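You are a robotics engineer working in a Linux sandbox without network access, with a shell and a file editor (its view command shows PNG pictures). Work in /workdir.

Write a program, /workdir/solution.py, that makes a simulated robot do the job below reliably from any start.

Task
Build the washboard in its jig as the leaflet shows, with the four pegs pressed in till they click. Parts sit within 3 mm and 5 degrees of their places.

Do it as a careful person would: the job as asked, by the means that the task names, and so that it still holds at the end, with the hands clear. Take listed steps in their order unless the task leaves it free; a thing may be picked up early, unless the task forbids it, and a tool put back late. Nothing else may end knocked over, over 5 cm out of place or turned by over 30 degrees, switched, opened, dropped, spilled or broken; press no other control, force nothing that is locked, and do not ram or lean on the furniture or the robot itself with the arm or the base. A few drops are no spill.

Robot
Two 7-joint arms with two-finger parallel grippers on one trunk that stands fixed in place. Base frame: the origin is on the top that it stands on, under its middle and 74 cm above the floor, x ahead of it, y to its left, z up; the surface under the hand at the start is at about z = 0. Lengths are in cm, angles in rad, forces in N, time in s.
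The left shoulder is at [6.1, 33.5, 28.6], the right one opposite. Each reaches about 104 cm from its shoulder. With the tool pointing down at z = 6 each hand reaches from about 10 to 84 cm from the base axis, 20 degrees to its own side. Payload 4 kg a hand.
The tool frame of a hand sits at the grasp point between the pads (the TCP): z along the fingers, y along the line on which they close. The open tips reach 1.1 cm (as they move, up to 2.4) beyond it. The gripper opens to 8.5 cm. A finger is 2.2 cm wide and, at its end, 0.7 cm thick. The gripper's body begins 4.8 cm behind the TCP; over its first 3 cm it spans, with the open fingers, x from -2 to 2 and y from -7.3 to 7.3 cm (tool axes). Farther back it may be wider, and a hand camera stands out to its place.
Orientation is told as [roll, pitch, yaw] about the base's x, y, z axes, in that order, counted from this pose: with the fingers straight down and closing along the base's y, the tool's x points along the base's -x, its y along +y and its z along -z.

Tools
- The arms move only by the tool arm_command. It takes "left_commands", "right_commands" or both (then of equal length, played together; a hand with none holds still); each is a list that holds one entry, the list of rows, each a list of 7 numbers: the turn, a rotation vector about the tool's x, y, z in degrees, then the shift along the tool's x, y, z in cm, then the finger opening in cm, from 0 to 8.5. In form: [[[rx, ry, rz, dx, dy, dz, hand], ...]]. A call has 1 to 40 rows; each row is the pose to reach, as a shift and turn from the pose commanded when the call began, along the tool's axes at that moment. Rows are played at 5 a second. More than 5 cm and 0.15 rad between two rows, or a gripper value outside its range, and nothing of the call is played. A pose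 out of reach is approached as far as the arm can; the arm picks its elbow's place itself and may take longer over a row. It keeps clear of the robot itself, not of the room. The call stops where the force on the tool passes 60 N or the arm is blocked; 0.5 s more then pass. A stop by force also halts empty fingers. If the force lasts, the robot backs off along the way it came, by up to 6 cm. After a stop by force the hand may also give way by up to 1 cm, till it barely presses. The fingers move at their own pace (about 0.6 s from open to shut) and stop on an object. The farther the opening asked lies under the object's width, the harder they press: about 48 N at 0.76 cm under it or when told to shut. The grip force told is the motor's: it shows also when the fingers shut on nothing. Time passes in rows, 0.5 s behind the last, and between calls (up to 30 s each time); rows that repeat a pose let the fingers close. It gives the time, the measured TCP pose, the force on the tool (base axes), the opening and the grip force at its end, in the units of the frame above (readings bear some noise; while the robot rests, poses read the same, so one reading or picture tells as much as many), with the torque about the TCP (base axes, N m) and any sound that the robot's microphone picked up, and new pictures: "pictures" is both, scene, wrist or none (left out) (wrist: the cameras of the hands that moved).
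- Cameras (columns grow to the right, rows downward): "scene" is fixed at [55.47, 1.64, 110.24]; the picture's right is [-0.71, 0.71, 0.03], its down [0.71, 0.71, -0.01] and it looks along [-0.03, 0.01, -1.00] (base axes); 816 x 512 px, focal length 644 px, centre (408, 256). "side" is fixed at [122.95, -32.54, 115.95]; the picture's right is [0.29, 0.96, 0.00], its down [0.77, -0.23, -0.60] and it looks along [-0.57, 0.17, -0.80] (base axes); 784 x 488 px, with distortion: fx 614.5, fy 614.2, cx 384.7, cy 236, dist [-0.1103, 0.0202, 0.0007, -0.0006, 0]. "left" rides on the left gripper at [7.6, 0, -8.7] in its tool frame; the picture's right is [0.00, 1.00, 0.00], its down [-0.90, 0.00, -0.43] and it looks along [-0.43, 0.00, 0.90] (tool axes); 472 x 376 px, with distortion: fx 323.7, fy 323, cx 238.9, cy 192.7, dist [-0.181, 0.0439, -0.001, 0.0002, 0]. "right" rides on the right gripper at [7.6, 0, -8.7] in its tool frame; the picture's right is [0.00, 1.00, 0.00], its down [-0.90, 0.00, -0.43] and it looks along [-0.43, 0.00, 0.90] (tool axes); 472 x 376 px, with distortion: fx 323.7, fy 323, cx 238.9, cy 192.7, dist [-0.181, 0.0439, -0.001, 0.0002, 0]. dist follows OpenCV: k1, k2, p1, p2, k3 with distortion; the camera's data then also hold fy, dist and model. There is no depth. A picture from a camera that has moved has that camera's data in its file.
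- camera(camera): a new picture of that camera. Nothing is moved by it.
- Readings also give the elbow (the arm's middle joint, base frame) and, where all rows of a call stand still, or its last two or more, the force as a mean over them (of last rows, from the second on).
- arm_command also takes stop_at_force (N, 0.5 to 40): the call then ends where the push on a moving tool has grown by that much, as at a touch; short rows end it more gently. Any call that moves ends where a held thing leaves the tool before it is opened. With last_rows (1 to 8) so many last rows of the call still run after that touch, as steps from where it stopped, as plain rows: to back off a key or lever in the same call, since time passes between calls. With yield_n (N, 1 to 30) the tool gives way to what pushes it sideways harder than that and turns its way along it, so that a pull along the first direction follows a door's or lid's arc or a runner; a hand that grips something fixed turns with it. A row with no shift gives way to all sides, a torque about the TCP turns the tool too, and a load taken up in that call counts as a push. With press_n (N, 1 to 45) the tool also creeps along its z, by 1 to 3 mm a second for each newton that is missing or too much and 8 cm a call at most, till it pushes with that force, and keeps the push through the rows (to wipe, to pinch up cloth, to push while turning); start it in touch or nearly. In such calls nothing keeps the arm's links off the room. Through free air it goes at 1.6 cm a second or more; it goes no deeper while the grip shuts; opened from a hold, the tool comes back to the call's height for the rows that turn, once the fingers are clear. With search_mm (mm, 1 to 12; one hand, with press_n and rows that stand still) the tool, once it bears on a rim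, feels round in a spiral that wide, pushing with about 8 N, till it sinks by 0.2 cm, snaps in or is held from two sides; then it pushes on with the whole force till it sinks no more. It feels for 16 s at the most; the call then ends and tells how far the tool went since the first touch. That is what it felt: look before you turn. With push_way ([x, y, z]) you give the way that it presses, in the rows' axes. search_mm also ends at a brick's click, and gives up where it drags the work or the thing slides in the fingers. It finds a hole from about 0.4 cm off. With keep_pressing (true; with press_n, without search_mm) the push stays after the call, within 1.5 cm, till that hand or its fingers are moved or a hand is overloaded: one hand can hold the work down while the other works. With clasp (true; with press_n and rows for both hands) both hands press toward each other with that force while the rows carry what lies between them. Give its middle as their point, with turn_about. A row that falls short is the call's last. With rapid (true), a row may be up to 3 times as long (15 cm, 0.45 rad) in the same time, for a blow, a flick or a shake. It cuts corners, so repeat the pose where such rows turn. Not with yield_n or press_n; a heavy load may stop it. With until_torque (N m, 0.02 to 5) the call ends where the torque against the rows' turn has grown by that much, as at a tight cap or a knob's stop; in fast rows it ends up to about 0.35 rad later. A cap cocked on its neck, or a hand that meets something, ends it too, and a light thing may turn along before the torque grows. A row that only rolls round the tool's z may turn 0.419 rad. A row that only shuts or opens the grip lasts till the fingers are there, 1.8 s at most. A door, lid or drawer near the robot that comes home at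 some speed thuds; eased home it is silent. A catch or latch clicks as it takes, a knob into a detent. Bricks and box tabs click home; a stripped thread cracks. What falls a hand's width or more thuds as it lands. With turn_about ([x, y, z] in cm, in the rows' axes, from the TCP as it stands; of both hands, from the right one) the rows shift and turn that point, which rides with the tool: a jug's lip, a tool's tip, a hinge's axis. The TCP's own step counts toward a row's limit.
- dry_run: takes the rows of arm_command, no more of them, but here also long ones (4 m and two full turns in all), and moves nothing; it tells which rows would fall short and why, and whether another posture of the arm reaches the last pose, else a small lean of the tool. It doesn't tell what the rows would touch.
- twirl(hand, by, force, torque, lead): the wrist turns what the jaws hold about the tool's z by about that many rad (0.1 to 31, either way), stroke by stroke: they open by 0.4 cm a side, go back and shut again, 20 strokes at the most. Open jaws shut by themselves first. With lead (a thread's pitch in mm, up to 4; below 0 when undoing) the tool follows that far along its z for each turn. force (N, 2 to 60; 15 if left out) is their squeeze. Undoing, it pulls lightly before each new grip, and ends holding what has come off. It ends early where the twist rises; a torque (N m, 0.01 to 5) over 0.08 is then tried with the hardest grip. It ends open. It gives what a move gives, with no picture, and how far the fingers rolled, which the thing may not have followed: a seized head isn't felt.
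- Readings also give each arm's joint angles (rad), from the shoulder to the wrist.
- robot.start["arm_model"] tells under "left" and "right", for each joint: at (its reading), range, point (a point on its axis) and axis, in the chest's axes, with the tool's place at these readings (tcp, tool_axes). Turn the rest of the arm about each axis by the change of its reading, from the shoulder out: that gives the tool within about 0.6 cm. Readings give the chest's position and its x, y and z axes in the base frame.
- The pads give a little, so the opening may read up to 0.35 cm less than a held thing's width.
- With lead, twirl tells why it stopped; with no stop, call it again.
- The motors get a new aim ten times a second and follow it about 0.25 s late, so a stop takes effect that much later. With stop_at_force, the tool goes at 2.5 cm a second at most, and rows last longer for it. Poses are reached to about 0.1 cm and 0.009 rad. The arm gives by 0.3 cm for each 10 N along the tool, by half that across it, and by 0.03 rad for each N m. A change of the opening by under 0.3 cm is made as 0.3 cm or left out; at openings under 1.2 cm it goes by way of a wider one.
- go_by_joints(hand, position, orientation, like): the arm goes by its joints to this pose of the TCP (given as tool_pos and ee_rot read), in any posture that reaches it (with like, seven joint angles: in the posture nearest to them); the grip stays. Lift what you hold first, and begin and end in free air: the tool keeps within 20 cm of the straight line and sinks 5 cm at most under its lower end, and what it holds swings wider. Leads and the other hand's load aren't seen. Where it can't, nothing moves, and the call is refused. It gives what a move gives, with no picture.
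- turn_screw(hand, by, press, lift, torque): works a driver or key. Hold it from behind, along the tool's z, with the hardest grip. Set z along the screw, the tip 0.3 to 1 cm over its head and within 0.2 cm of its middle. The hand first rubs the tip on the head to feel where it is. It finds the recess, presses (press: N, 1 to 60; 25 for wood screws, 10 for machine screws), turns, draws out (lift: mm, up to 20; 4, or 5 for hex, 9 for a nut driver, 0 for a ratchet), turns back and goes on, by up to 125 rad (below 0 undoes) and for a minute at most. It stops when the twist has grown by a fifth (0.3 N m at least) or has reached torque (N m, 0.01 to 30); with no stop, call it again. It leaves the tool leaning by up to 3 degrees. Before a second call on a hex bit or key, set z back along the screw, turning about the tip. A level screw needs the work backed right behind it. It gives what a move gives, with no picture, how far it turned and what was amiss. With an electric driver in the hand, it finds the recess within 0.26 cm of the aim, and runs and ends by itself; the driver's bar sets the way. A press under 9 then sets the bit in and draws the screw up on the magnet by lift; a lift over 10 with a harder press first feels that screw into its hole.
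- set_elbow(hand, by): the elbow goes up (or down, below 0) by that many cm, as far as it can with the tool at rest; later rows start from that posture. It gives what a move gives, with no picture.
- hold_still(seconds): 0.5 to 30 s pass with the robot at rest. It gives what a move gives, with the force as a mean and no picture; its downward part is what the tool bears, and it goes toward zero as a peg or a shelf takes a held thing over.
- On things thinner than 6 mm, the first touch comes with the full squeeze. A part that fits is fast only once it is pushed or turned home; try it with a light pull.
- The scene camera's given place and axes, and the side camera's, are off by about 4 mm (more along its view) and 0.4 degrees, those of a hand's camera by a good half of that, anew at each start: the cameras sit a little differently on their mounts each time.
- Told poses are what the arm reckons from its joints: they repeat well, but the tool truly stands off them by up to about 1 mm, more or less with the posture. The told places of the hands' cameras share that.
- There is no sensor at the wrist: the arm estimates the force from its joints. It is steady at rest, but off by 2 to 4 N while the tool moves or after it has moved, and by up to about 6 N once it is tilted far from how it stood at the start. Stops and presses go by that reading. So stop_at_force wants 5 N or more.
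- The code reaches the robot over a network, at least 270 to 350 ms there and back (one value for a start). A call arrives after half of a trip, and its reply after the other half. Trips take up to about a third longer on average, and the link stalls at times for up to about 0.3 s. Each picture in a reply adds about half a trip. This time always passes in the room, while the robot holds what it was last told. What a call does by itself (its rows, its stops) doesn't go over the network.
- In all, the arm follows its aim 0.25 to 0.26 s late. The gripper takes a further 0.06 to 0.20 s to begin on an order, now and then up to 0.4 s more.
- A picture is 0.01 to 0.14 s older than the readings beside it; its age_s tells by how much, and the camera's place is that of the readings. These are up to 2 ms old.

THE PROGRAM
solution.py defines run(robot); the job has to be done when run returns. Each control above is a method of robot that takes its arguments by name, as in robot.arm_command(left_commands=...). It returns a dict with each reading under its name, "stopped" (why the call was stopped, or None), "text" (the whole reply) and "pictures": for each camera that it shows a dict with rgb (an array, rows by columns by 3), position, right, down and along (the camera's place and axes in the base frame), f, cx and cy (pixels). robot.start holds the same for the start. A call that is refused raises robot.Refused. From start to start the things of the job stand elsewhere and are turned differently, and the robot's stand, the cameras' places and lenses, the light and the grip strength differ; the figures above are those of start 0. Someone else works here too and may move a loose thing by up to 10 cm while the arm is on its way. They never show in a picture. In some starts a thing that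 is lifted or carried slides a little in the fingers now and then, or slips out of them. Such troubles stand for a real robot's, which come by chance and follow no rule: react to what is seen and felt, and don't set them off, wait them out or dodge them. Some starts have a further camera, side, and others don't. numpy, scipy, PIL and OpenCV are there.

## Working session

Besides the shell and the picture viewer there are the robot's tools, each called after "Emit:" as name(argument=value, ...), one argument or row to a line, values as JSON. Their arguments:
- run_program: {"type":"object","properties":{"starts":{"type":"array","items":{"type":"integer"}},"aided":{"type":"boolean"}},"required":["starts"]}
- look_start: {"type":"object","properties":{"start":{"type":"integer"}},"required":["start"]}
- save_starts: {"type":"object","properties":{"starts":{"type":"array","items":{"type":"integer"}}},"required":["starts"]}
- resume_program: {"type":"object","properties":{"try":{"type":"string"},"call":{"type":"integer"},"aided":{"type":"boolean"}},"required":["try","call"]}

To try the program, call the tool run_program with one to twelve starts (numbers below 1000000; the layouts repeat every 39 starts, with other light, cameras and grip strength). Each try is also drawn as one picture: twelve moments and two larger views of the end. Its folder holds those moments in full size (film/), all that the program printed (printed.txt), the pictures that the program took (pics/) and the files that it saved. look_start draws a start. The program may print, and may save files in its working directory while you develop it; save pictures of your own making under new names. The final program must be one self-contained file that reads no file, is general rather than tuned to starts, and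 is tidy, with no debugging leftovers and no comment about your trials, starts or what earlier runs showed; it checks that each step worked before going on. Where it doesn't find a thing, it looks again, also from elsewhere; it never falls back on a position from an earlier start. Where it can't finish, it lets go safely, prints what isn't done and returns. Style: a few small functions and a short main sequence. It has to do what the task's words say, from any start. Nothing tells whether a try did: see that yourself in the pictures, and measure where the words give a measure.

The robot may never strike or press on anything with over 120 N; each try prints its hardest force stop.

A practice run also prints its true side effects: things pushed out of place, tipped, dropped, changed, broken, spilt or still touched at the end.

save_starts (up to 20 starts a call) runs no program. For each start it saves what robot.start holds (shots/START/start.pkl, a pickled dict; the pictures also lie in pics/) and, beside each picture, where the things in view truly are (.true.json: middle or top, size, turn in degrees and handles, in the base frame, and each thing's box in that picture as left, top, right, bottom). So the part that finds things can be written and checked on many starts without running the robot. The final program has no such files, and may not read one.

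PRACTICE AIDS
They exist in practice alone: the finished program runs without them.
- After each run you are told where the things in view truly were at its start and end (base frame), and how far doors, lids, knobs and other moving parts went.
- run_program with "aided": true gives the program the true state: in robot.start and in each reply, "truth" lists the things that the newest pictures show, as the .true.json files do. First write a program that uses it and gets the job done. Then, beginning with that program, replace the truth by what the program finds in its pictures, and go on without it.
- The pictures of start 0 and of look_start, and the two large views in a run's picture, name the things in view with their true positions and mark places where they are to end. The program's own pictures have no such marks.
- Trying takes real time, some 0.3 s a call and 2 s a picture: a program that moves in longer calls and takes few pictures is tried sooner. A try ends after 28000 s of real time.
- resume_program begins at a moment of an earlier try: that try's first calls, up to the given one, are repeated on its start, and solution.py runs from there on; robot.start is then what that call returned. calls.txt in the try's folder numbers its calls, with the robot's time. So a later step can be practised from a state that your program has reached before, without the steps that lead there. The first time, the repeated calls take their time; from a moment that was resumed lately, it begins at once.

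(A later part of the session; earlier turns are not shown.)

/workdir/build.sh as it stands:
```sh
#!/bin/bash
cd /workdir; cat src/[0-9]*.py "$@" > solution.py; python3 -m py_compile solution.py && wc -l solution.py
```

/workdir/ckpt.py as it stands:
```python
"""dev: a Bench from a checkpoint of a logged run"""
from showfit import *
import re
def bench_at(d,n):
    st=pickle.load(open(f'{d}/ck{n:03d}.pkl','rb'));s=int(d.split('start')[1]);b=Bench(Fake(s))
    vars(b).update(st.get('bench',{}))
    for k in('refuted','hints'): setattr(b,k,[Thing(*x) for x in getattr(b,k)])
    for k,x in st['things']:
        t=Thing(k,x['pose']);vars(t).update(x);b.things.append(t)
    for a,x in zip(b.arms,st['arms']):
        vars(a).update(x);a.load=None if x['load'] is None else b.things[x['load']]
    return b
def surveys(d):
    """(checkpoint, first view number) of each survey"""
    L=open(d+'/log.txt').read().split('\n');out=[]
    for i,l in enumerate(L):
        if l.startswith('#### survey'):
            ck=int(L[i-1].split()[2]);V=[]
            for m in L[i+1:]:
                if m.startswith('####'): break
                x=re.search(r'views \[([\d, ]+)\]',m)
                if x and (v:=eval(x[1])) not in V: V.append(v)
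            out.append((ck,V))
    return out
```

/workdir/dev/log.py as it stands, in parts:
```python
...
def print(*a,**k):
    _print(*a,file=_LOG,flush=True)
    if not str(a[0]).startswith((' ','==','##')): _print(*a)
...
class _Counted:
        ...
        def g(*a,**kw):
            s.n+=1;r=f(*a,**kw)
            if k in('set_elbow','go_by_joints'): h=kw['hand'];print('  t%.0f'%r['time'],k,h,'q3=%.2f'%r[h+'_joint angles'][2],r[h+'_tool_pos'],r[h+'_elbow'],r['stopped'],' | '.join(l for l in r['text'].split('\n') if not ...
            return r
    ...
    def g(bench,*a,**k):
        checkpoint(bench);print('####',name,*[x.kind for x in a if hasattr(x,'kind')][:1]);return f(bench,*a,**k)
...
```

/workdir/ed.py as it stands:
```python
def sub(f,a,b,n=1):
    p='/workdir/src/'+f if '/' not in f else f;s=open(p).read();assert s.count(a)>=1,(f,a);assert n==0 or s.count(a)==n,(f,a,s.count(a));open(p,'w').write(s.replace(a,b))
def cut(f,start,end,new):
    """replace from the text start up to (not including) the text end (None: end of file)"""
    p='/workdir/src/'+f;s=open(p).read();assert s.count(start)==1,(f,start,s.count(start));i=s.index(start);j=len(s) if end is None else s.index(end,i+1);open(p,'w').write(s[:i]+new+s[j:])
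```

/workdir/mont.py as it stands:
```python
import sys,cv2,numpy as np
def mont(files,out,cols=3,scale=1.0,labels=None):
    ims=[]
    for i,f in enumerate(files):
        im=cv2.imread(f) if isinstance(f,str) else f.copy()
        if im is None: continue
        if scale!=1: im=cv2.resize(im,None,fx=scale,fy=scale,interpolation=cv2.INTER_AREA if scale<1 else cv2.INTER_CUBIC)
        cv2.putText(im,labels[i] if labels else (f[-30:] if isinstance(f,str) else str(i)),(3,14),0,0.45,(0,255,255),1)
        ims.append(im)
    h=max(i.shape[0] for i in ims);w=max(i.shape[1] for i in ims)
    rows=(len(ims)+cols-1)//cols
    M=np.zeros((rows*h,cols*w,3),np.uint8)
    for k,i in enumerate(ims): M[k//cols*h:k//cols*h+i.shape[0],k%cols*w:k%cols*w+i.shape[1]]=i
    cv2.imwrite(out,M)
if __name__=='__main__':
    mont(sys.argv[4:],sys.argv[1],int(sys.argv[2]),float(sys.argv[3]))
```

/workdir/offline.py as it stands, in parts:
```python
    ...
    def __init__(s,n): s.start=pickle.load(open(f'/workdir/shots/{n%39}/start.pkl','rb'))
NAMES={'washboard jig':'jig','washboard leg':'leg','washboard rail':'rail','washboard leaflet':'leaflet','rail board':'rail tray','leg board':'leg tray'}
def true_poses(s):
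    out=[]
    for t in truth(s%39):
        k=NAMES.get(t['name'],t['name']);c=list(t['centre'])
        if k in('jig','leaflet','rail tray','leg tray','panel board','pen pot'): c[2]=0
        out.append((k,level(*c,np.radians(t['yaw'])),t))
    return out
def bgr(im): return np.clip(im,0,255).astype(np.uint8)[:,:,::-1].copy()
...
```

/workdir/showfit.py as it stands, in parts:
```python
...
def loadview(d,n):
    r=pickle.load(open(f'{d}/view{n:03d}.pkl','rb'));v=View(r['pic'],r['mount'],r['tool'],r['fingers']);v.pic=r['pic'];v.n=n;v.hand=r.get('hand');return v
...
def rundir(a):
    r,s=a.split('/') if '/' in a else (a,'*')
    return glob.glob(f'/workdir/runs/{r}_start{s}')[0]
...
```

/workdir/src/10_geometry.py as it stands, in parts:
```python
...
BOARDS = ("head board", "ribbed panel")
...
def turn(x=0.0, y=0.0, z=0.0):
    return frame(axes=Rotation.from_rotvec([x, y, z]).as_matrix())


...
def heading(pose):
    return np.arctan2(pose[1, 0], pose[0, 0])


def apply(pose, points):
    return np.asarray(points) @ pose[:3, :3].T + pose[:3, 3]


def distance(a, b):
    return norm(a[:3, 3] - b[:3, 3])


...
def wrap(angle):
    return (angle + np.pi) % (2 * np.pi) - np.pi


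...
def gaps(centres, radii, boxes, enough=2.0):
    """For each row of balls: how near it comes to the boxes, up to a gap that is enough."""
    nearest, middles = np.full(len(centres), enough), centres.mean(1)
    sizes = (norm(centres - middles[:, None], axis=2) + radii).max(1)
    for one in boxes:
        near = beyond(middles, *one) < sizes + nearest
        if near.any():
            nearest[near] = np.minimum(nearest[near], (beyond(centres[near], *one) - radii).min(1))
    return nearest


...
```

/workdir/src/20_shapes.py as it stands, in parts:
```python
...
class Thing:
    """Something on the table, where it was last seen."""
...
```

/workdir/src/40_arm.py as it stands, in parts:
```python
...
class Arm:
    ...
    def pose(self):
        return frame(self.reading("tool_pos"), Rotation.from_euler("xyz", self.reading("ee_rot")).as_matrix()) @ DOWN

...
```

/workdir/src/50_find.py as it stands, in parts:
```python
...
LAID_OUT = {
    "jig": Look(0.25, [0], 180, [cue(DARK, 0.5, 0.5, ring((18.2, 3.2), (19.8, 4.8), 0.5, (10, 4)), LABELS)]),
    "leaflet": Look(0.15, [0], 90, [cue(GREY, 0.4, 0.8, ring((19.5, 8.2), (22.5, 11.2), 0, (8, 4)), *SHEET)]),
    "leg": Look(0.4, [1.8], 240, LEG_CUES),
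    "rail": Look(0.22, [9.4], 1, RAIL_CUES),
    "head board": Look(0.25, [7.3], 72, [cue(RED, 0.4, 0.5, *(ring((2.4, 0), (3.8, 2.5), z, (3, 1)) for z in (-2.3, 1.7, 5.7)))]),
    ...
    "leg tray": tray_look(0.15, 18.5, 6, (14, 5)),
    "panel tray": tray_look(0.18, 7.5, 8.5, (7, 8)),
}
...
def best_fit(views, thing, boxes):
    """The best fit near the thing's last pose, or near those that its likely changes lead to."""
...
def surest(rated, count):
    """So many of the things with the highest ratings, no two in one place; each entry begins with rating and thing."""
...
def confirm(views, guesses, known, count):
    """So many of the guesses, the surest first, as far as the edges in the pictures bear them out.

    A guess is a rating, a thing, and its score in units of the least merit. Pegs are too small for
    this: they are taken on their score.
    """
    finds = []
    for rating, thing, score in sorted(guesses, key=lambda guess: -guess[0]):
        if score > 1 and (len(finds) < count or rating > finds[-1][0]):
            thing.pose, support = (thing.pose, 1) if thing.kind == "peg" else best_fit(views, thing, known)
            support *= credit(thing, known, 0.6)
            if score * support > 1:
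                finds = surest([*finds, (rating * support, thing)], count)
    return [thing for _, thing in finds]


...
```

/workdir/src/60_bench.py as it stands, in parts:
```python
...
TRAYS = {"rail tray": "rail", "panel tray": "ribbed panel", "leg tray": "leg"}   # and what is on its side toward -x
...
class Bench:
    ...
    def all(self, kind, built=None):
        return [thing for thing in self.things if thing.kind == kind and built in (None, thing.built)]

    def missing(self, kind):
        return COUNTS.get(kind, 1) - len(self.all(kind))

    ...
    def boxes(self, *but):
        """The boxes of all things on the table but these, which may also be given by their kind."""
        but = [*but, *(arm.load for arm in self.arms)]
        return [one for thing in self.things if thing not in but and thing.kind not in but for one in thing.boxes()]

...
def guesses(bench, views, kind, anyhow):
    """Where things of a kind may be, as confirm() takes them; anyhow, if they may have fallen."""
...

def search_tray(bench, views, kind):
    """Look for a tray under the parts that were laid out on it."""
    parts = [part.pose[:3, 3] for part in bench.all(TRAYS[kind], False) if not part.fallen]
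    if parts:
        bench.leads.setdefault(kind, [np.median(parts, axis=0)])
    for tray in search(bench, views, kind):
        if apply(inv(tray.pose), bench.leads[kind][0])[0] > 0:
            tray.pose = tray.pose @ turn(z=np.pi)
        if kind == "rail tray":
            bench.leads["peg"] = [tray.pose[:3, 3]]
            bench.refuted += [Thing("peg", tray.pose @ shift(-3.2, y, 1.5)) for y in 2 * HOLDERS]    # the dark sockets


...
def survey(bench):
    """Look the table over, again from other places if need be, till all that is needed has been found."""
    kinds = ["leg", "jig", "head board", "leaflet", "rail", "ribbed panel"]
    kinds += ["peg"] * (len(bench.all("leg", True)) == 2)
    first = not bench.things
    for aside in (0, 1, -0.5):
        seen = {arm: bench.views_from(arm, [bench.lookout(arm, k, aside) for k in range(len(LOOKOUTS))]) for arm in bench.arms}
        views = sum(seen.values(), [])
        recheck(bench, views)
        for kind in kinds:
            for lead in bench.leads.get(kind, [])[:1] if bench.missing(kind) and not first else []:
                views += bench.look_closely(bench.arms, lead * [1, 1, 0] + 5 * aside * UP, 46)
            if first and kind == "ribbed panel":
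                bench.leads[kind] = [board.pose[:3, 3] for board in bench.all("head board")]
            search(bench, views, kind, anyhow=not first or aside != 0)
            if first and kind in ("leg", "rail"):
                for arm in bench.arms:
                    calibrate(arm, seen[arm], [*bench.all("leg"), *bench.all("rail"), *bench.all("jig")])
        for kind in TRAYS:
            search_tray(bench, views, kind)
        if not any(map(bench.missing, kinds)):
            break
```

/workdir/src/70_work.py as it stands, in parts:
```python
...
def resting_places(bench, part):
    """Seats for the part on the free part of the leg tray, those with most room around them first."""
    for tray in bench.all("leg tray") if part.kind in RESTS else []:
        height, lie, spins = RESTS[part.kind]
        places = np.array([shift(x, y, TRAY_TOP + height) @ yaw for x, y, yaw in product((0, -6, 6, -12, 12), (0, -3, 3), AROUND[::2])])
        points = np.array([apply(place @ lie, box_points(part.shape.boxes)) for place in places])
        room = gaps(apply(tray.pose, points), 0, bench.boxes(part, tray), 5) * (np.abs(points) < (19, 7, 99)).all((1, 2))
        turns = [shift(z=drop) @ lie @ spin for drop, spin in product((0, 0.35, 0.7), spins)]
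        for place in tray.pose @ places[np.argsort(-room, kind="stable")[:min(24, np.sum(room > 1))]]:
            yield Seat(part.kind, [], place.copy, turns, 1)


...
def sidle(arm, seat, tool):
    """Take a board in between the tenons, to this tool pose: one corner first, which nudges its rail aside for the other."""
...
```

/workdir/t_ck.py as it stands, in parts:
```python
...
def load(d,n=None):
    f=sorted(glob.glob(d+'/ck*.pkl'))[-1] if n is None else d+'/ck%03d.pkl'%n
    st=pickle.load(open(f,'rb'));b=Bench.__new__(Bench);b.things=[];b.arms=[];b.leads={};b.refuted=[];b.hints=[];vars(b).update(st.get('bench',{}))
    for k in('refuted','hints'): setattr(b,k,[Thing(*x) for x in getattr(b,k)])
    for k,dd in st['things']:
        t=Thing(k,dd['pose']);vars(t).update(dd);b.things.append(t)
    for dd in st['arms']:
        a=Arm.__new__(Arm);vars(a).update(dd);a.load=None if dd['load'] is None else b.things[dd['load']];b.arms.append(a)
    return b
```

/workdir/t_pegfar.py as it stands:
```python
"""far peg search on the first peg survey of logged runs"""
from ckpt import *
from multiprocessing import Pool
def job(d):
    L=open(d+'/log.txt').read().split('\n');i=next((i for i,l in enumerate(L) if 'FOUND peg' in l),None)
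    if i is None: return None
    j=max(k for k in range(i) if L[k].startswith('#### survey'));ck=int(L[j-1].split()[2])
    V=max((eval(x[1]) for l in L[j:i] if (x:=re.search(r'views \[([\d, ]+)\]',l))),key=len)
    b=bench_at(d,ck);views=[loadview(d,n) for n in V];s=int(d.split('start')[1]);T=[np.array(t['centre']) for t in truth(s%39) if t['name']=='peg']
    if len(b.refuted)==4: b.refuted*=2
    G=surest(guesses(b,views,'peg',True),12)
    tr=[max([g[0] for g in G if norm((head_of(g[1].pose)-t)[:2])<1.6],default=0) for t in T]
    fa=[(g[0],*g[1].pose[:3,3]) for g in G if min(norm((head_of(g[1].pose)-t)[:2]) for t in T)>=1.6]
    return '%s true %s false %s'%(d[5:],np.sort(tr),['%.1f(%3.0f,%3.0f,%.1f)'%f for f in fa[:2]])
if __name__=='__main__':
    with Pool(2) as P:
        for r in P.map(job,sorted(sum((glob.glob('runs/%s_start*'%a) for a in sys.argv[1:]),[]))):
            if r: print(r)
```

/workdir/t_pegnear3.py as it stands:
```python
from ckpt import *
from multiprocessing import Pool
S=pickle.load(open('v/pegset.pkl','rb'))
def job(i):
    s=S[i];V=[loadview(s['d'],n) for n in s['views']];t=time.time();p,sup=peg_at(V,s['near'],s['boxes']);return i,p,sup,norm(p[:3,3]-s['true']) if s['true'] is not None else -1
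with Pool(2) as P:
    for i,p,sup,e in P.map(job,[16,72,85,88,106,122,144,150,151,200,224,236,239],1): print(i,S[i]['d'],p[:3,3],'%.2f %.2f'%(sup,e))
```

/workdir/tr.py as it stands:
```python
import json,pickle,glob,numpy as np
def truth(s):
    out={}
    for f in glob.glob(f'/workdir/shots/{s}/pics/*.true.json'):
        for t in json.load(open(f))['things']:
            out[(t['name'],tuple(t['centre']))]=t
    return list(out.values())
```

```bash
cd /workdir && python3 - <<'E'
from ed import *
sub('10_geometry.py','np.full(len(centres), enough)','np.full(len(centres), enough, float)')
sub('70_work.py','np.sum(room > 1))','np.sum(room > 1.5))')
E
grep -n "np.full" src/*.py | cut -c1-150; OMP_NUM_THREADS=1 python3 t_pegfar.py 028 030; OMP_NUM_THREADS=1 python3 t_pegnear3.py
```

```text
src/10_geometry.py:129:    nearest, middles = np.full(len(centres), enough, float), centres.mean(1)
src/30_camera.py:145:    plays = np.full(2 * len(views) if play else 0, play)
src/50_find.py:87:                plane = tint_map(views, tinted, np.dstack([ground, np.full(ground.shape[:2], height + z)]), share)
src/70_work.py:65:    room, free, higher = np.zeros(len(poses)), np.full(len(poses), 0.2), poses.copy()
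028_start40 true [2.81 2.87 2.92 3.2 ] false ['1.4( 49,-21,1.1)', '1.2( 43,-20,2.3)']
028_start41 true [2.44 2.71 2.96 3.18] false ['1.5( 49,-21,1.1)', '1.1( 43,-21,1.1)']
028_start42 true [2.13 2.37 2.7  3.08] false ['1.5( 44,-16,1.1)', '1.1( 44,-11,1.1)']
028_start43 true [2.24 2.85 2.88 3.03] false ['1.4( 43,-20,2.3)', '1.3( 49,-21,1.1)']
028_start45 true [2.8  2.87 3.07 3.17] false ['1.4( 50,-19,1.1)', '1.0( 48,-20,2.3)']
028_start48 true [2.52 2.54 2.9  2.94] false ['1.3( 52,-10,1.1)', '1.3( 45, -3,1.1)']
028_start49 true [2.51 2.77 3.01 3.07] false ['1.5( 44,-16,1.1)', '1.1( 44,-11,1.1)']
028_start51 true [2.88 2.9  3.   3.03] false ['1.2( 49,-21,1.1)', '1.1( 43,-21,2.3)']
028_start52 true [2.88 2.91 2.94 2.99] false ['1.3( 49,-21,1.1)', '1.1( 43,-21,1.1)']
028_start56 true [2.2  2.73 2.74 2.96] false ['1.3( 49,-21,1.1)', '1.3( 42,-20,2.3)']
028_start59 true [2.47 2.55 2.66 2.95] false ['1.4( 49,-21,1.1)', '1.2( 58,-24,0.2)']
028_start70 true [2.85 3.07 3.15 3.23] false ['1.3( 52,-18,1.1)', '1.2( 50, -7,1.1)']
030_start100 true [2.74 2.78 2.9  3.03] false ['1.3( 50,-21,1.1)', '1.3( 43,-21,1.1)']
030_start101 true [0.   2.67 2.84 3.03] false ['2.9( 39,-38,0.2)', '1.5( 44,-16,1.1)']
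030_start102 true [2.57 2.68 2.77 2.99] false ['1.2( 47,-39,2.3)', '1.2( 46,-23,1.1)']
030_start103 true [2.51 2.62 2.75 2.84] false ['1.2( 52,-11,1.1)', '1.2( 43,-12,1.1)']
030_start104 true [2.27 2.42 2.56 2.66] false ['1.3( 50,-21,1.1)', '1.2( 43,-21,1.1)']
030_start105 true [2.26 2.64 2.87 2.89] false ['1.2( 49,-21,1.1)', '1.1( 43,-21,1.1)']
030_start106 true [2.47 2.8  2.84 2.9 ] false ['1.2( 53,-16,2.3)', '1.1( 52,-13,1.1)']
030_start107 true [2.4  2.69 3.03 3.11] false ['1.3( 53,-11,1.1)', '1.2( 89,-16,1.1)']
030_start108 true [2.34 2.54 2.69 2.96] false ['1.6( 44,-16,1.1)', '1.0( 38,-16,1.1)']
030_start94 true [2.59 2.9  3.01 3.03] false ['1.1( 50,-20,2.3)', '1.1( 50,-16,2.3)']
030_start99 true [2.58 2.77 2.79 3.07] false ['1.2( 49,-21,1.1)', '1.2( 43,-20,2.3)']
16 runs/026_start40 [ 35.96 -12.54   2.85] 0.36 -1.00
72 runs/028_start42 [ 44.49 -16.74   2.1 ] 0.24 -1.00
85 runs/028_start43 [ 49.54 -21.18   2.08] 0.34 -1.00
88 runs/028_start43 [ 49.54 -21.2    2.1 ] 0.35 -1.00
106 runs/028_start52 [ 53.54 -24.1    1.1 ] 0.58 0.11
122 runs/028_start56 [ 49.19 -21.08   2.08] 0.22 -1.00
144 runs/029_start13 [ 45.97 -25.09   0.94] 0.47 0.13
150 runs/029_start13 [ 49.24 -21.24   2.08] 0.26 -1.00
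151 runs/029_start13 [ 45.95 -25.09   0.94] 0.51 0.12
200 runs/030_start102 [ 62.85 -27.89   0.94] 0.58 0.08
224 runs/030_start106 [ 56.3  -40.72   0.94] 0.53 0.21
236 runs/030_start108 [ 50.02 -20.26   0.94] 0.54 0.12
239 runs/030_start108 [ 44.45 -16.89   2.3 ] 0.22 -1.00
```

```bash
cd /workdir && cat > t_first.py <<'E'
"""replay the first survey of logged runs; print errors and the margin of each find over the best false guess"""
from ckpt import *
import offline
from multiprocessing import Pool
def job(d):
    s=int(d.split('start')[1]);ck=sorted(glob.glob(d+'/ck*.pkl'))[0];b=bench_at(d,int(ck[-7:-4]));V=[loadview(d,n) for n in range(1,11)];n=[0]
    def vf(arm,poses,opening=0):
        n[0]+=1;return [v for v in V if v.hand==arm.hand] if len(poses)==5 and n[0]<3 else []
    b.views_from=vf;b.robot.start['pictures']
    T=true_poses(s);out=[];mar=[]
    def confirm2(views,G,known,count):
        k=G[0][1].kind if G else None;tp=[p for kk,p,_ in T if kk==k]
        if tp and k not in TRAYS:
            best=[]
            for r,t,sc in sorted(G,key=lambda g:-g[0])[:count+5]:
                p,sup=best_fit(views,t,known);best.append((r*sup,min(distance(p,q) for q in tp),p))
            tr=sorted([x[0] for x in surest([(x[0],Thing(k,x[2])) for x in best if x[1]<1.5],count)])
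            mar.append('%s %.1f/%.1f'%(k[:4],tr[0] if len(tr)==count else 0,max([x[0] for x in best if x[1]>=2.5],default=0)))
        return _c(views,G,known,count)
    offline.confirm=confirm2 if 'margins' in sys.argv else _c
    offline.calibrate=lambda *a:None
    b2=bench_at(d,int(sorted(glob.glob(d+'/ck*.pkl'))[1][-7:-4]))
    for v in V: v.pose=v.told@b2.arms[v.hand=='right'].mount
    survey(b)
    for t in b.things:
        tp=[p for k,p,_ in T if k==t.kind.replace('panel tray','panel board')]
        if not tp: continue
        p=min(tp,key=lambda p:distance(p,t.pose));e=distance(p,t.pose);m=2 if t.kind in('rail','leg tray',*BOARDS) else 1
        y=np.degrees(wrap(m*(heading(p)-heading(t.pose)))/m)
        if e>.7 or abs(y)>6 and t.kind!='panel tray': out.append('%s %.1f/%.0f!'%(t.kind,e,y))
    return '%s n%d missing %s %s %s'%(d[5:],n[0],[k for k in LAID_OUT if b.missing(k)],' '.join(out),' '.join(mar))
_c=confirm
if __name__=='__main__':
    with Pool(2) as P:
        for r in P.imap(job,sorted(sum((glob.glob('runs/%s_start*'%a) for a in sys.argv[1:]),[]))): print(r,flush=True)
E
OMP_NUM_THREADS=1 timeout 570 python3 t_first.py margins 030 028 2>&1 | cut -c1-200
```

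```text
028_start40 n2 missing []  leg 1.4/0.5 jig 1.4/0.5 head 2.1/0.4 leaf 2.0/0.5 rail 1.9/0.4 ribb 3.2/0.6
028_start41 n2 missing []  leg 1.4/0.5 jig 1.2/0.5 head 1.9/0.4 leaf 2.0/0.4 rail 1.8/0.4 ribb 3.0/0.5
028_start42 n2 missing []  leg 1.4/0.4 jig 1.1/0.5 head 1.9/0.4 leaf 1.1/0.5 rail 1.9/0.4 ribb 2.5/0.5
028_start43 n2 missing [] leaflet 0.0/180! leg 0.9/0.3 jig 1.1/0.5 head 2.0/0.4 leaf 1.2/0.4 rail 1.7/0.5 ribb 3.1/0.6
028_start45 n2 missing []  leg 1.4/0.3 jig 1.1/0.2 head 2.1/0.4 leaf 1.9/0.3 rail 1.3/0.4 ribb 2.8/0.5
028_start48 n2 missing []  leg 1.4/0.4 jig 1.4/0.5 head 2.1/0.4 leaf 2.4/0.7 rail 1.7/0.4 ribb 2.1/0.7
028_start49 n2 missing []  leg 1.4/0.4 jig 1.2/0.5 head 1.9/0.5 leaf 1.4/0.6 rail 1.4/0.3 ribb 3.3/0.5
028_start51 n2 missing []  leg 1.4/0.4 jig 1.2/0.6 head 2.2/0.4 leaf 2.0/0.4 rail 1.6/0.3 ribb 3.5/0.5
028_start52 n2 missing []  leg 1.5/0.5 jig 1.3/0.5 head 2.1/0.4 leaf 1.5/0.6 rail 1.6/0.3 ribb 3.3/0.6
028_start56 n2 missing []  leg 1.4/0.4 jig 1.0/0.5 head 2.0/0.4 leaf 2.0/0.8 rail 1.7/0.4 ribb 3.2/0.7
028_start59 n2 missing []  leg 1.5/0.3 jig 1.4/0.3 head 2.1/0.3 leaf 1.4/0.8 rail 1.4/0.4 ribb 3.6/0.5
028_start70 n2 missing []  leg 1.5/0.4 jig 1.2/0.1 head 2.1/0.3 leaf 1.8/0.6 rail 1.6/0.4 ribb 2.0/0.5
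030_start100 n2 missing []  leg 0.7/0.3 jig 1.1/0.5 head 2.2/0.3 leaf 1.6/0.4 rail 1.4/0.5 ribb 2.9/0.5
030_start101 n2 missing []  leg 1.4/0.2 jig 1.1/0.6 head 1.9/0.4 leaf 1.7/0.5 rail 1.3/0.3 ribb 3.0/0.4
030_start102 n2 missing []  leg 1.4/0.4 jig 1.0/0.2 head 2.2/0.4 leaf 1.8/0.4 rail 1.8/0.4 ribb 3.4/0.9
030_start103 n2 missing []  leg 1.2/0.3 jig 1.2/0.4 head 2.2/0.3 leaf 2.1/0.5 rail 1.5/0.3 ribb 2.0/0.5
030_start104 n2 missing []  leg 1.5/0.4 jig 1.2/0.4 head 2.2/0.4 leaf 2.0/0.4 rail 1.6/0.4 ribb 3.0/0.5
030_start105 n2 missing []  leg 1.1/0.4 jig 1.1/0.4 head 2.0/0.4 leaf 2.1/0.7 rail 1.2/0.5 ribb 3.2/0.5
030_start106 n2 missing []  leg 1.1/0.5 jig 1.1/0.1 head 2.1/0.4 leaf 1.5/0.3 rail 1.3/0.4 ribb 3.2/0.5
030_start107 n2 missing []  leg 1.5/0.4 jig 1.4/0.4 head 2.0/0.3 rail 1.8/0.4 ribb 2.2/0.8
030_start108 n2 missing []  leg 1.4/0.4 jig 1.1/0.5 head 2.3/0.4 leaf 1.6/1.0 rail 1.3/0.4 ribb 2.7/0.5
030_start92 n2 missing []  leg 1.4/0.4 jig 1.3/0.5 head 2.1/0.3 leaf 1.7/0.7 rail 1.8/0.4 ribb 1.8/0.7
030_start94 n2 missing []  leg 1.5/0.5 jig 1.3/0.6 head 2.0/0.4 leaf 1.9/0.4 rail 1.9/0.4 ribb 2.8/0.5
030_start99 n2 missing []  leg 1.5/0.5 jig 1.3/0.4 head 2.2/0.3 leaf 1.5/0.8 rail 1.6/0.3 ribb 3.5/1.9
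```

```bash
cd /workdir && grep "FOUND leaflet" runs/028_start4[0-3]/log.txt runs/029_start4/log.txt runs/030_start10[0-3]/log.txt| cut -c1-140; python3 -c "
from offline import *
for s in (1,2,3,4,22,23): print(s,[(p[:2,3],t['yaw']) for k,p,t in true_poses(s) if k in('leaflet','jig')])
"; cat > t_x.py <<'E'
from ckpt import *
d=rundir('028/43');b=bench_at(d,int(sorted(glob.glob(d+'/ck*.pkl'))[1][-7:-4]));V=[loadview(d,n) for n in range(1,11)]
for v in V: v.pose=v.told@b.arms[v.hand=='right'].mount
b.things=[t for t in b.things if t.kind in('leg','jig','head board')]
for r,t,s in guesses(b,V,'leaflet',False):
    p,sup=best_fit(V,t,b.boxes());print('%.2f %.2f'%(r,s),t.pose[:3,3],np.degrees(heading(t.pose)).round(),'->',p[:3,3],np.degrees(heading(p)).round(),'%.2f'%sup)
cv2.imwrite('v/a.png',np.hstack([bgr(V[k].pic['rgb']) for k in (3,4,9)]))
E
OMP_NUM_THREADS=1 python3 t_x.py
```

```text
runs/028_start40/log.txt:  FOUND leaflet  [20.29 1.71 0.00 | 0.0 -0.0 96.9] axis [ 0. -0.  1.] score/odds [(3.98, 2.39)]
runs/028_start41/log.txt:  FOUND leaflet  [20.65 0.90 -0.00 | 0.0 -0.0 97.3] axis [-0. -0.  1.] score/odds [(3.91, 2.35)]
runs/028_start42/log.txt:  FOUND leaflet  [15.97 -3.72 0.00 | -0.0 0.0 89.4] axis [0. 0. 1.] score/odds [(3.62, 2.17)]
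runs/028_start43/log.txt:  FOUND leaflet  [21.55 3.48 0.00 | 0.0 -0.0 91.9] axis [-0. -0.  1.] score/odds [(4.1, 2.46)]
runs/029_start4/log.txt:  FOUND leaflet  [21.27 3.57 0.00 | 0.0 -0.0 92.3] axis [ 0. -0.  1.] score/odds [(3.78, 2.27)]
runs/030_start100/log.txt:  FOUND leaflet  [21.66 -5.01 0.00 | 0.0 -0.0 84.8] axis [ 0. -0.  1.] score/odds [(3.95, 2.37)]
runs/030_start101/log.txt:  FOUND leaflet  [15.97 5.13 0.00 | -0.0 0.0 89.2] axis [0. 0. 1.] score/odds [(3.61, 2.17)]
runs/030_start102/log.txt:  FOUND leaflet  [21.42 -0.29 -0.00 | -0.0 -0.0 97.2] axis [-0.  0.  1.] score/odds [(4.07, 2.44)]
runs/030_start103/log.txt:  FOUND leaflet  [23.13 -19.83 -0.00 | -0.0 -0.0 143.6] axis [-0.  0.  1.] score/odds [(3.96, 2.38)]
1 [(array([46., -3.]), 90.0), (array([20.2,  1.7]), 97.0)]
2 [(array([46., -3.]), 90.0), (array([20.6,  1. ]), 97.0)]
3 [(array([41.,  2.]), 90.0), (array([15.9, -3.7]), 89.0)]
4 [(array([46., -3.]), 90.0), (array([21.4,  3.5]), 92.0)]
22 [(array([46., -3.]), 90.0), (array([21.5, -4.8]), 85.0)]
23 [(array([41.,  2.]), 90.0), (array([16. ,  5.2]), 89.0)]
2.29 3.81 [22.67  3.67  0.  ] -88.0 -> [21.44  3.49  0.01] -88.0 0.52
1.63 2.71 [22.33  8.    0.  ] -88.0 -> [21.29  7.4   0.  ] -88.0 0.18
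1.59 2.65 [22.67 -1.33  0.  ] -88.0 -> [21.6  -1.01  0.  ] -88.0 0.11
1.53 2.55 [21.    9.67  0.  ] 92.0 -> [24.26  9.38 -0.  ] 90.0 0.17
1.52 2.54 [21.33 12.    0.  ] 92.0 -> [22.78 12.63  0.  ] 91.0 0.25
1.50 2.50 [22.67 -5.    0.  ] -88.0 -> [19.47 -5.08  0.  ] -91.0 0.18
1.43 2.38 [10.33 14.67  0.  ] -172.0 -> [ 9.72 12.85  0.  ] -178.0 0.33
1.43 2.38 [22.67 -9.67  0.  ] -88.0 -> [21.91 -9.32  0.  ] -88.0 0.12
```

View /workdir/v/a.png

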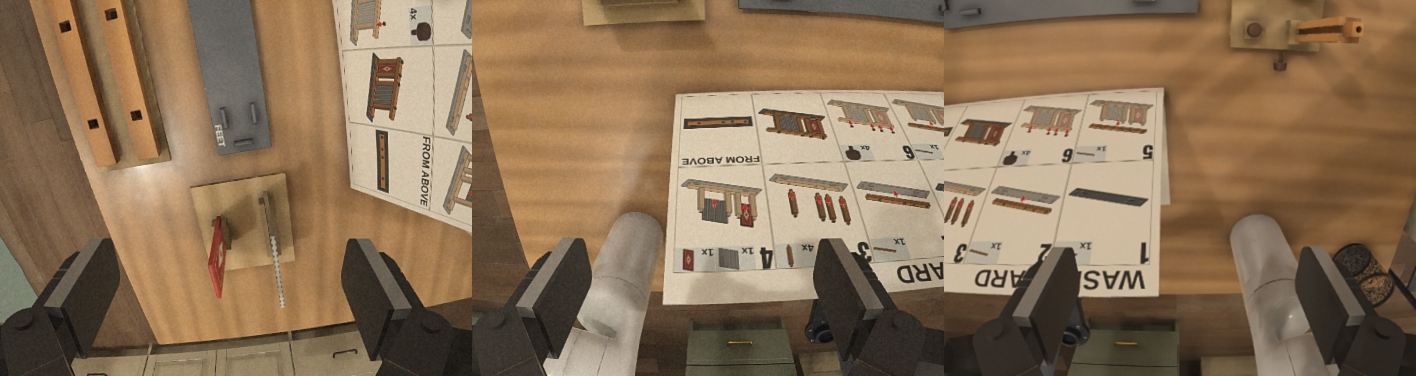

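```bash
cd /workdir && python3 - <<'E'
from ed import *
sub('60_bench.py','''def search_tray(bench, views, kind):''','''def face(thing, side, point):
    """Of the two poses of a thing that look alike from above, give it the one that has the point on this side."""
    if apply(inv(thing.pose), point) @ side < 0:
        thing.pose = thing.pose @ turn(z=np.pi)


def search_tray(bench, views, kind):''')
sub('60_bench.py','''        if apply(inv(tray.pose), bench.leads[kind][0])[0] > 0:
            tray.pose = tray.pose @ turn(z=np.pi)
''','''        face(tray, (-1, 0, 0), bench.leads[kind][0])
''')
sub('60_bench.py','''        for kind in TRAYS:
            search_tray(bench, views, kind)
''','''        for kind in TRAYS:
            search_tray(bench, views, kind)
        for leaflet, jig in product(bench.all("leaflet"), bench.all("jig")):
            face(leaflet, (0, -1, 0), jig.pose[:3, 3])
''')
E
OMP_NUM_THREADS=1 timeout 200 python3 t_first.py 029 2>&1 | cut -c1-200; timeout 370 python3 smoke.py 0 1 5 14 32 33 34 36 37 38 2>&1 | cut -c1-200
```

```text
029_start13 n2 missing []  
029_start15 n2 missing []  
029_start18 n2 missing []  
029_start19 n2 missing []  
029_start2 n2 missing []  
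029_start20 n2 missing []  
029_start3 n2 missing []  
029_start35 n2 missing []  
029_start4 n2 missing []  
029_start7 n2 missing []  
029_start8 n2 missing []  
029_start9 n2 missing []  
0: t881 n502 cpu11 lle rra rra rra rra rhe rri rle rpe75 rpe0 rpe75 rpe0 | OK
1: t894 n509 cpu11 lle rra rra rra rra lhe lri rle rpe0 rpe0 rpe75 rpe0 | OK
src:652: UserWarning: Gimbal lock detected. Setting third angle to zero since it is not possible to uniquely determine all angles.
5: t1014 n561 cpu19 lle rra rra rra rra rhe rri rle rpe0 rpe120 down lpe90 rpe105 down lpe75 rpe0 | OK
14: t972 n551 cpu19 lle rra rra rra rra rhe rri rle rpe0 rpe135 down rpe75 rpe105 down rpe75 rpe0 | OK
src:652: UserWarning: Gimbal lock detected. Setting third angle to zero since it is not possible to uniquely determine all angles.
src:652: UserWarning: Gimbal lock detected. Setting third angle to zero since it is not possible to uniquely determine all angles.
32: t933 n529 cpu39 rle rra rra rra rra lhe lri lle rpe0 rpe0 rpe105 down rpe75 lpe0 | OK
33: t978 n548 cpu14 lle rra rra rra rra lhe lri rle rpe0 rpe0 rpe90 down lpe75 rpe0 | OK
34: t978 n540 cpu13 lle rra rra rra rra rhe rri rle rpe0 lpe90 rpe90 down lpe90 rpe0 | OK
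36: t990 n563 cpu27 lle rra rra rra rra lhe lri lle rpe90 rpe105 down rpe75 rpe90 down rpe75 rpe0 | OK
37: t922 n527 cpu16 lle rra rra rra rra lhe lri lle rpe0 rpe90 down rpe75 rpe0 rpe0 | OK
38: t948 n538 cpu14 lle rra rra rra rra lhe lri rle rpe0 rpe0 rpe90 down rpe75 rpe0 | OK
```

```bash
cd /workdir && ./build.sh dev/log.py
```

```text
2027 solution.py
```

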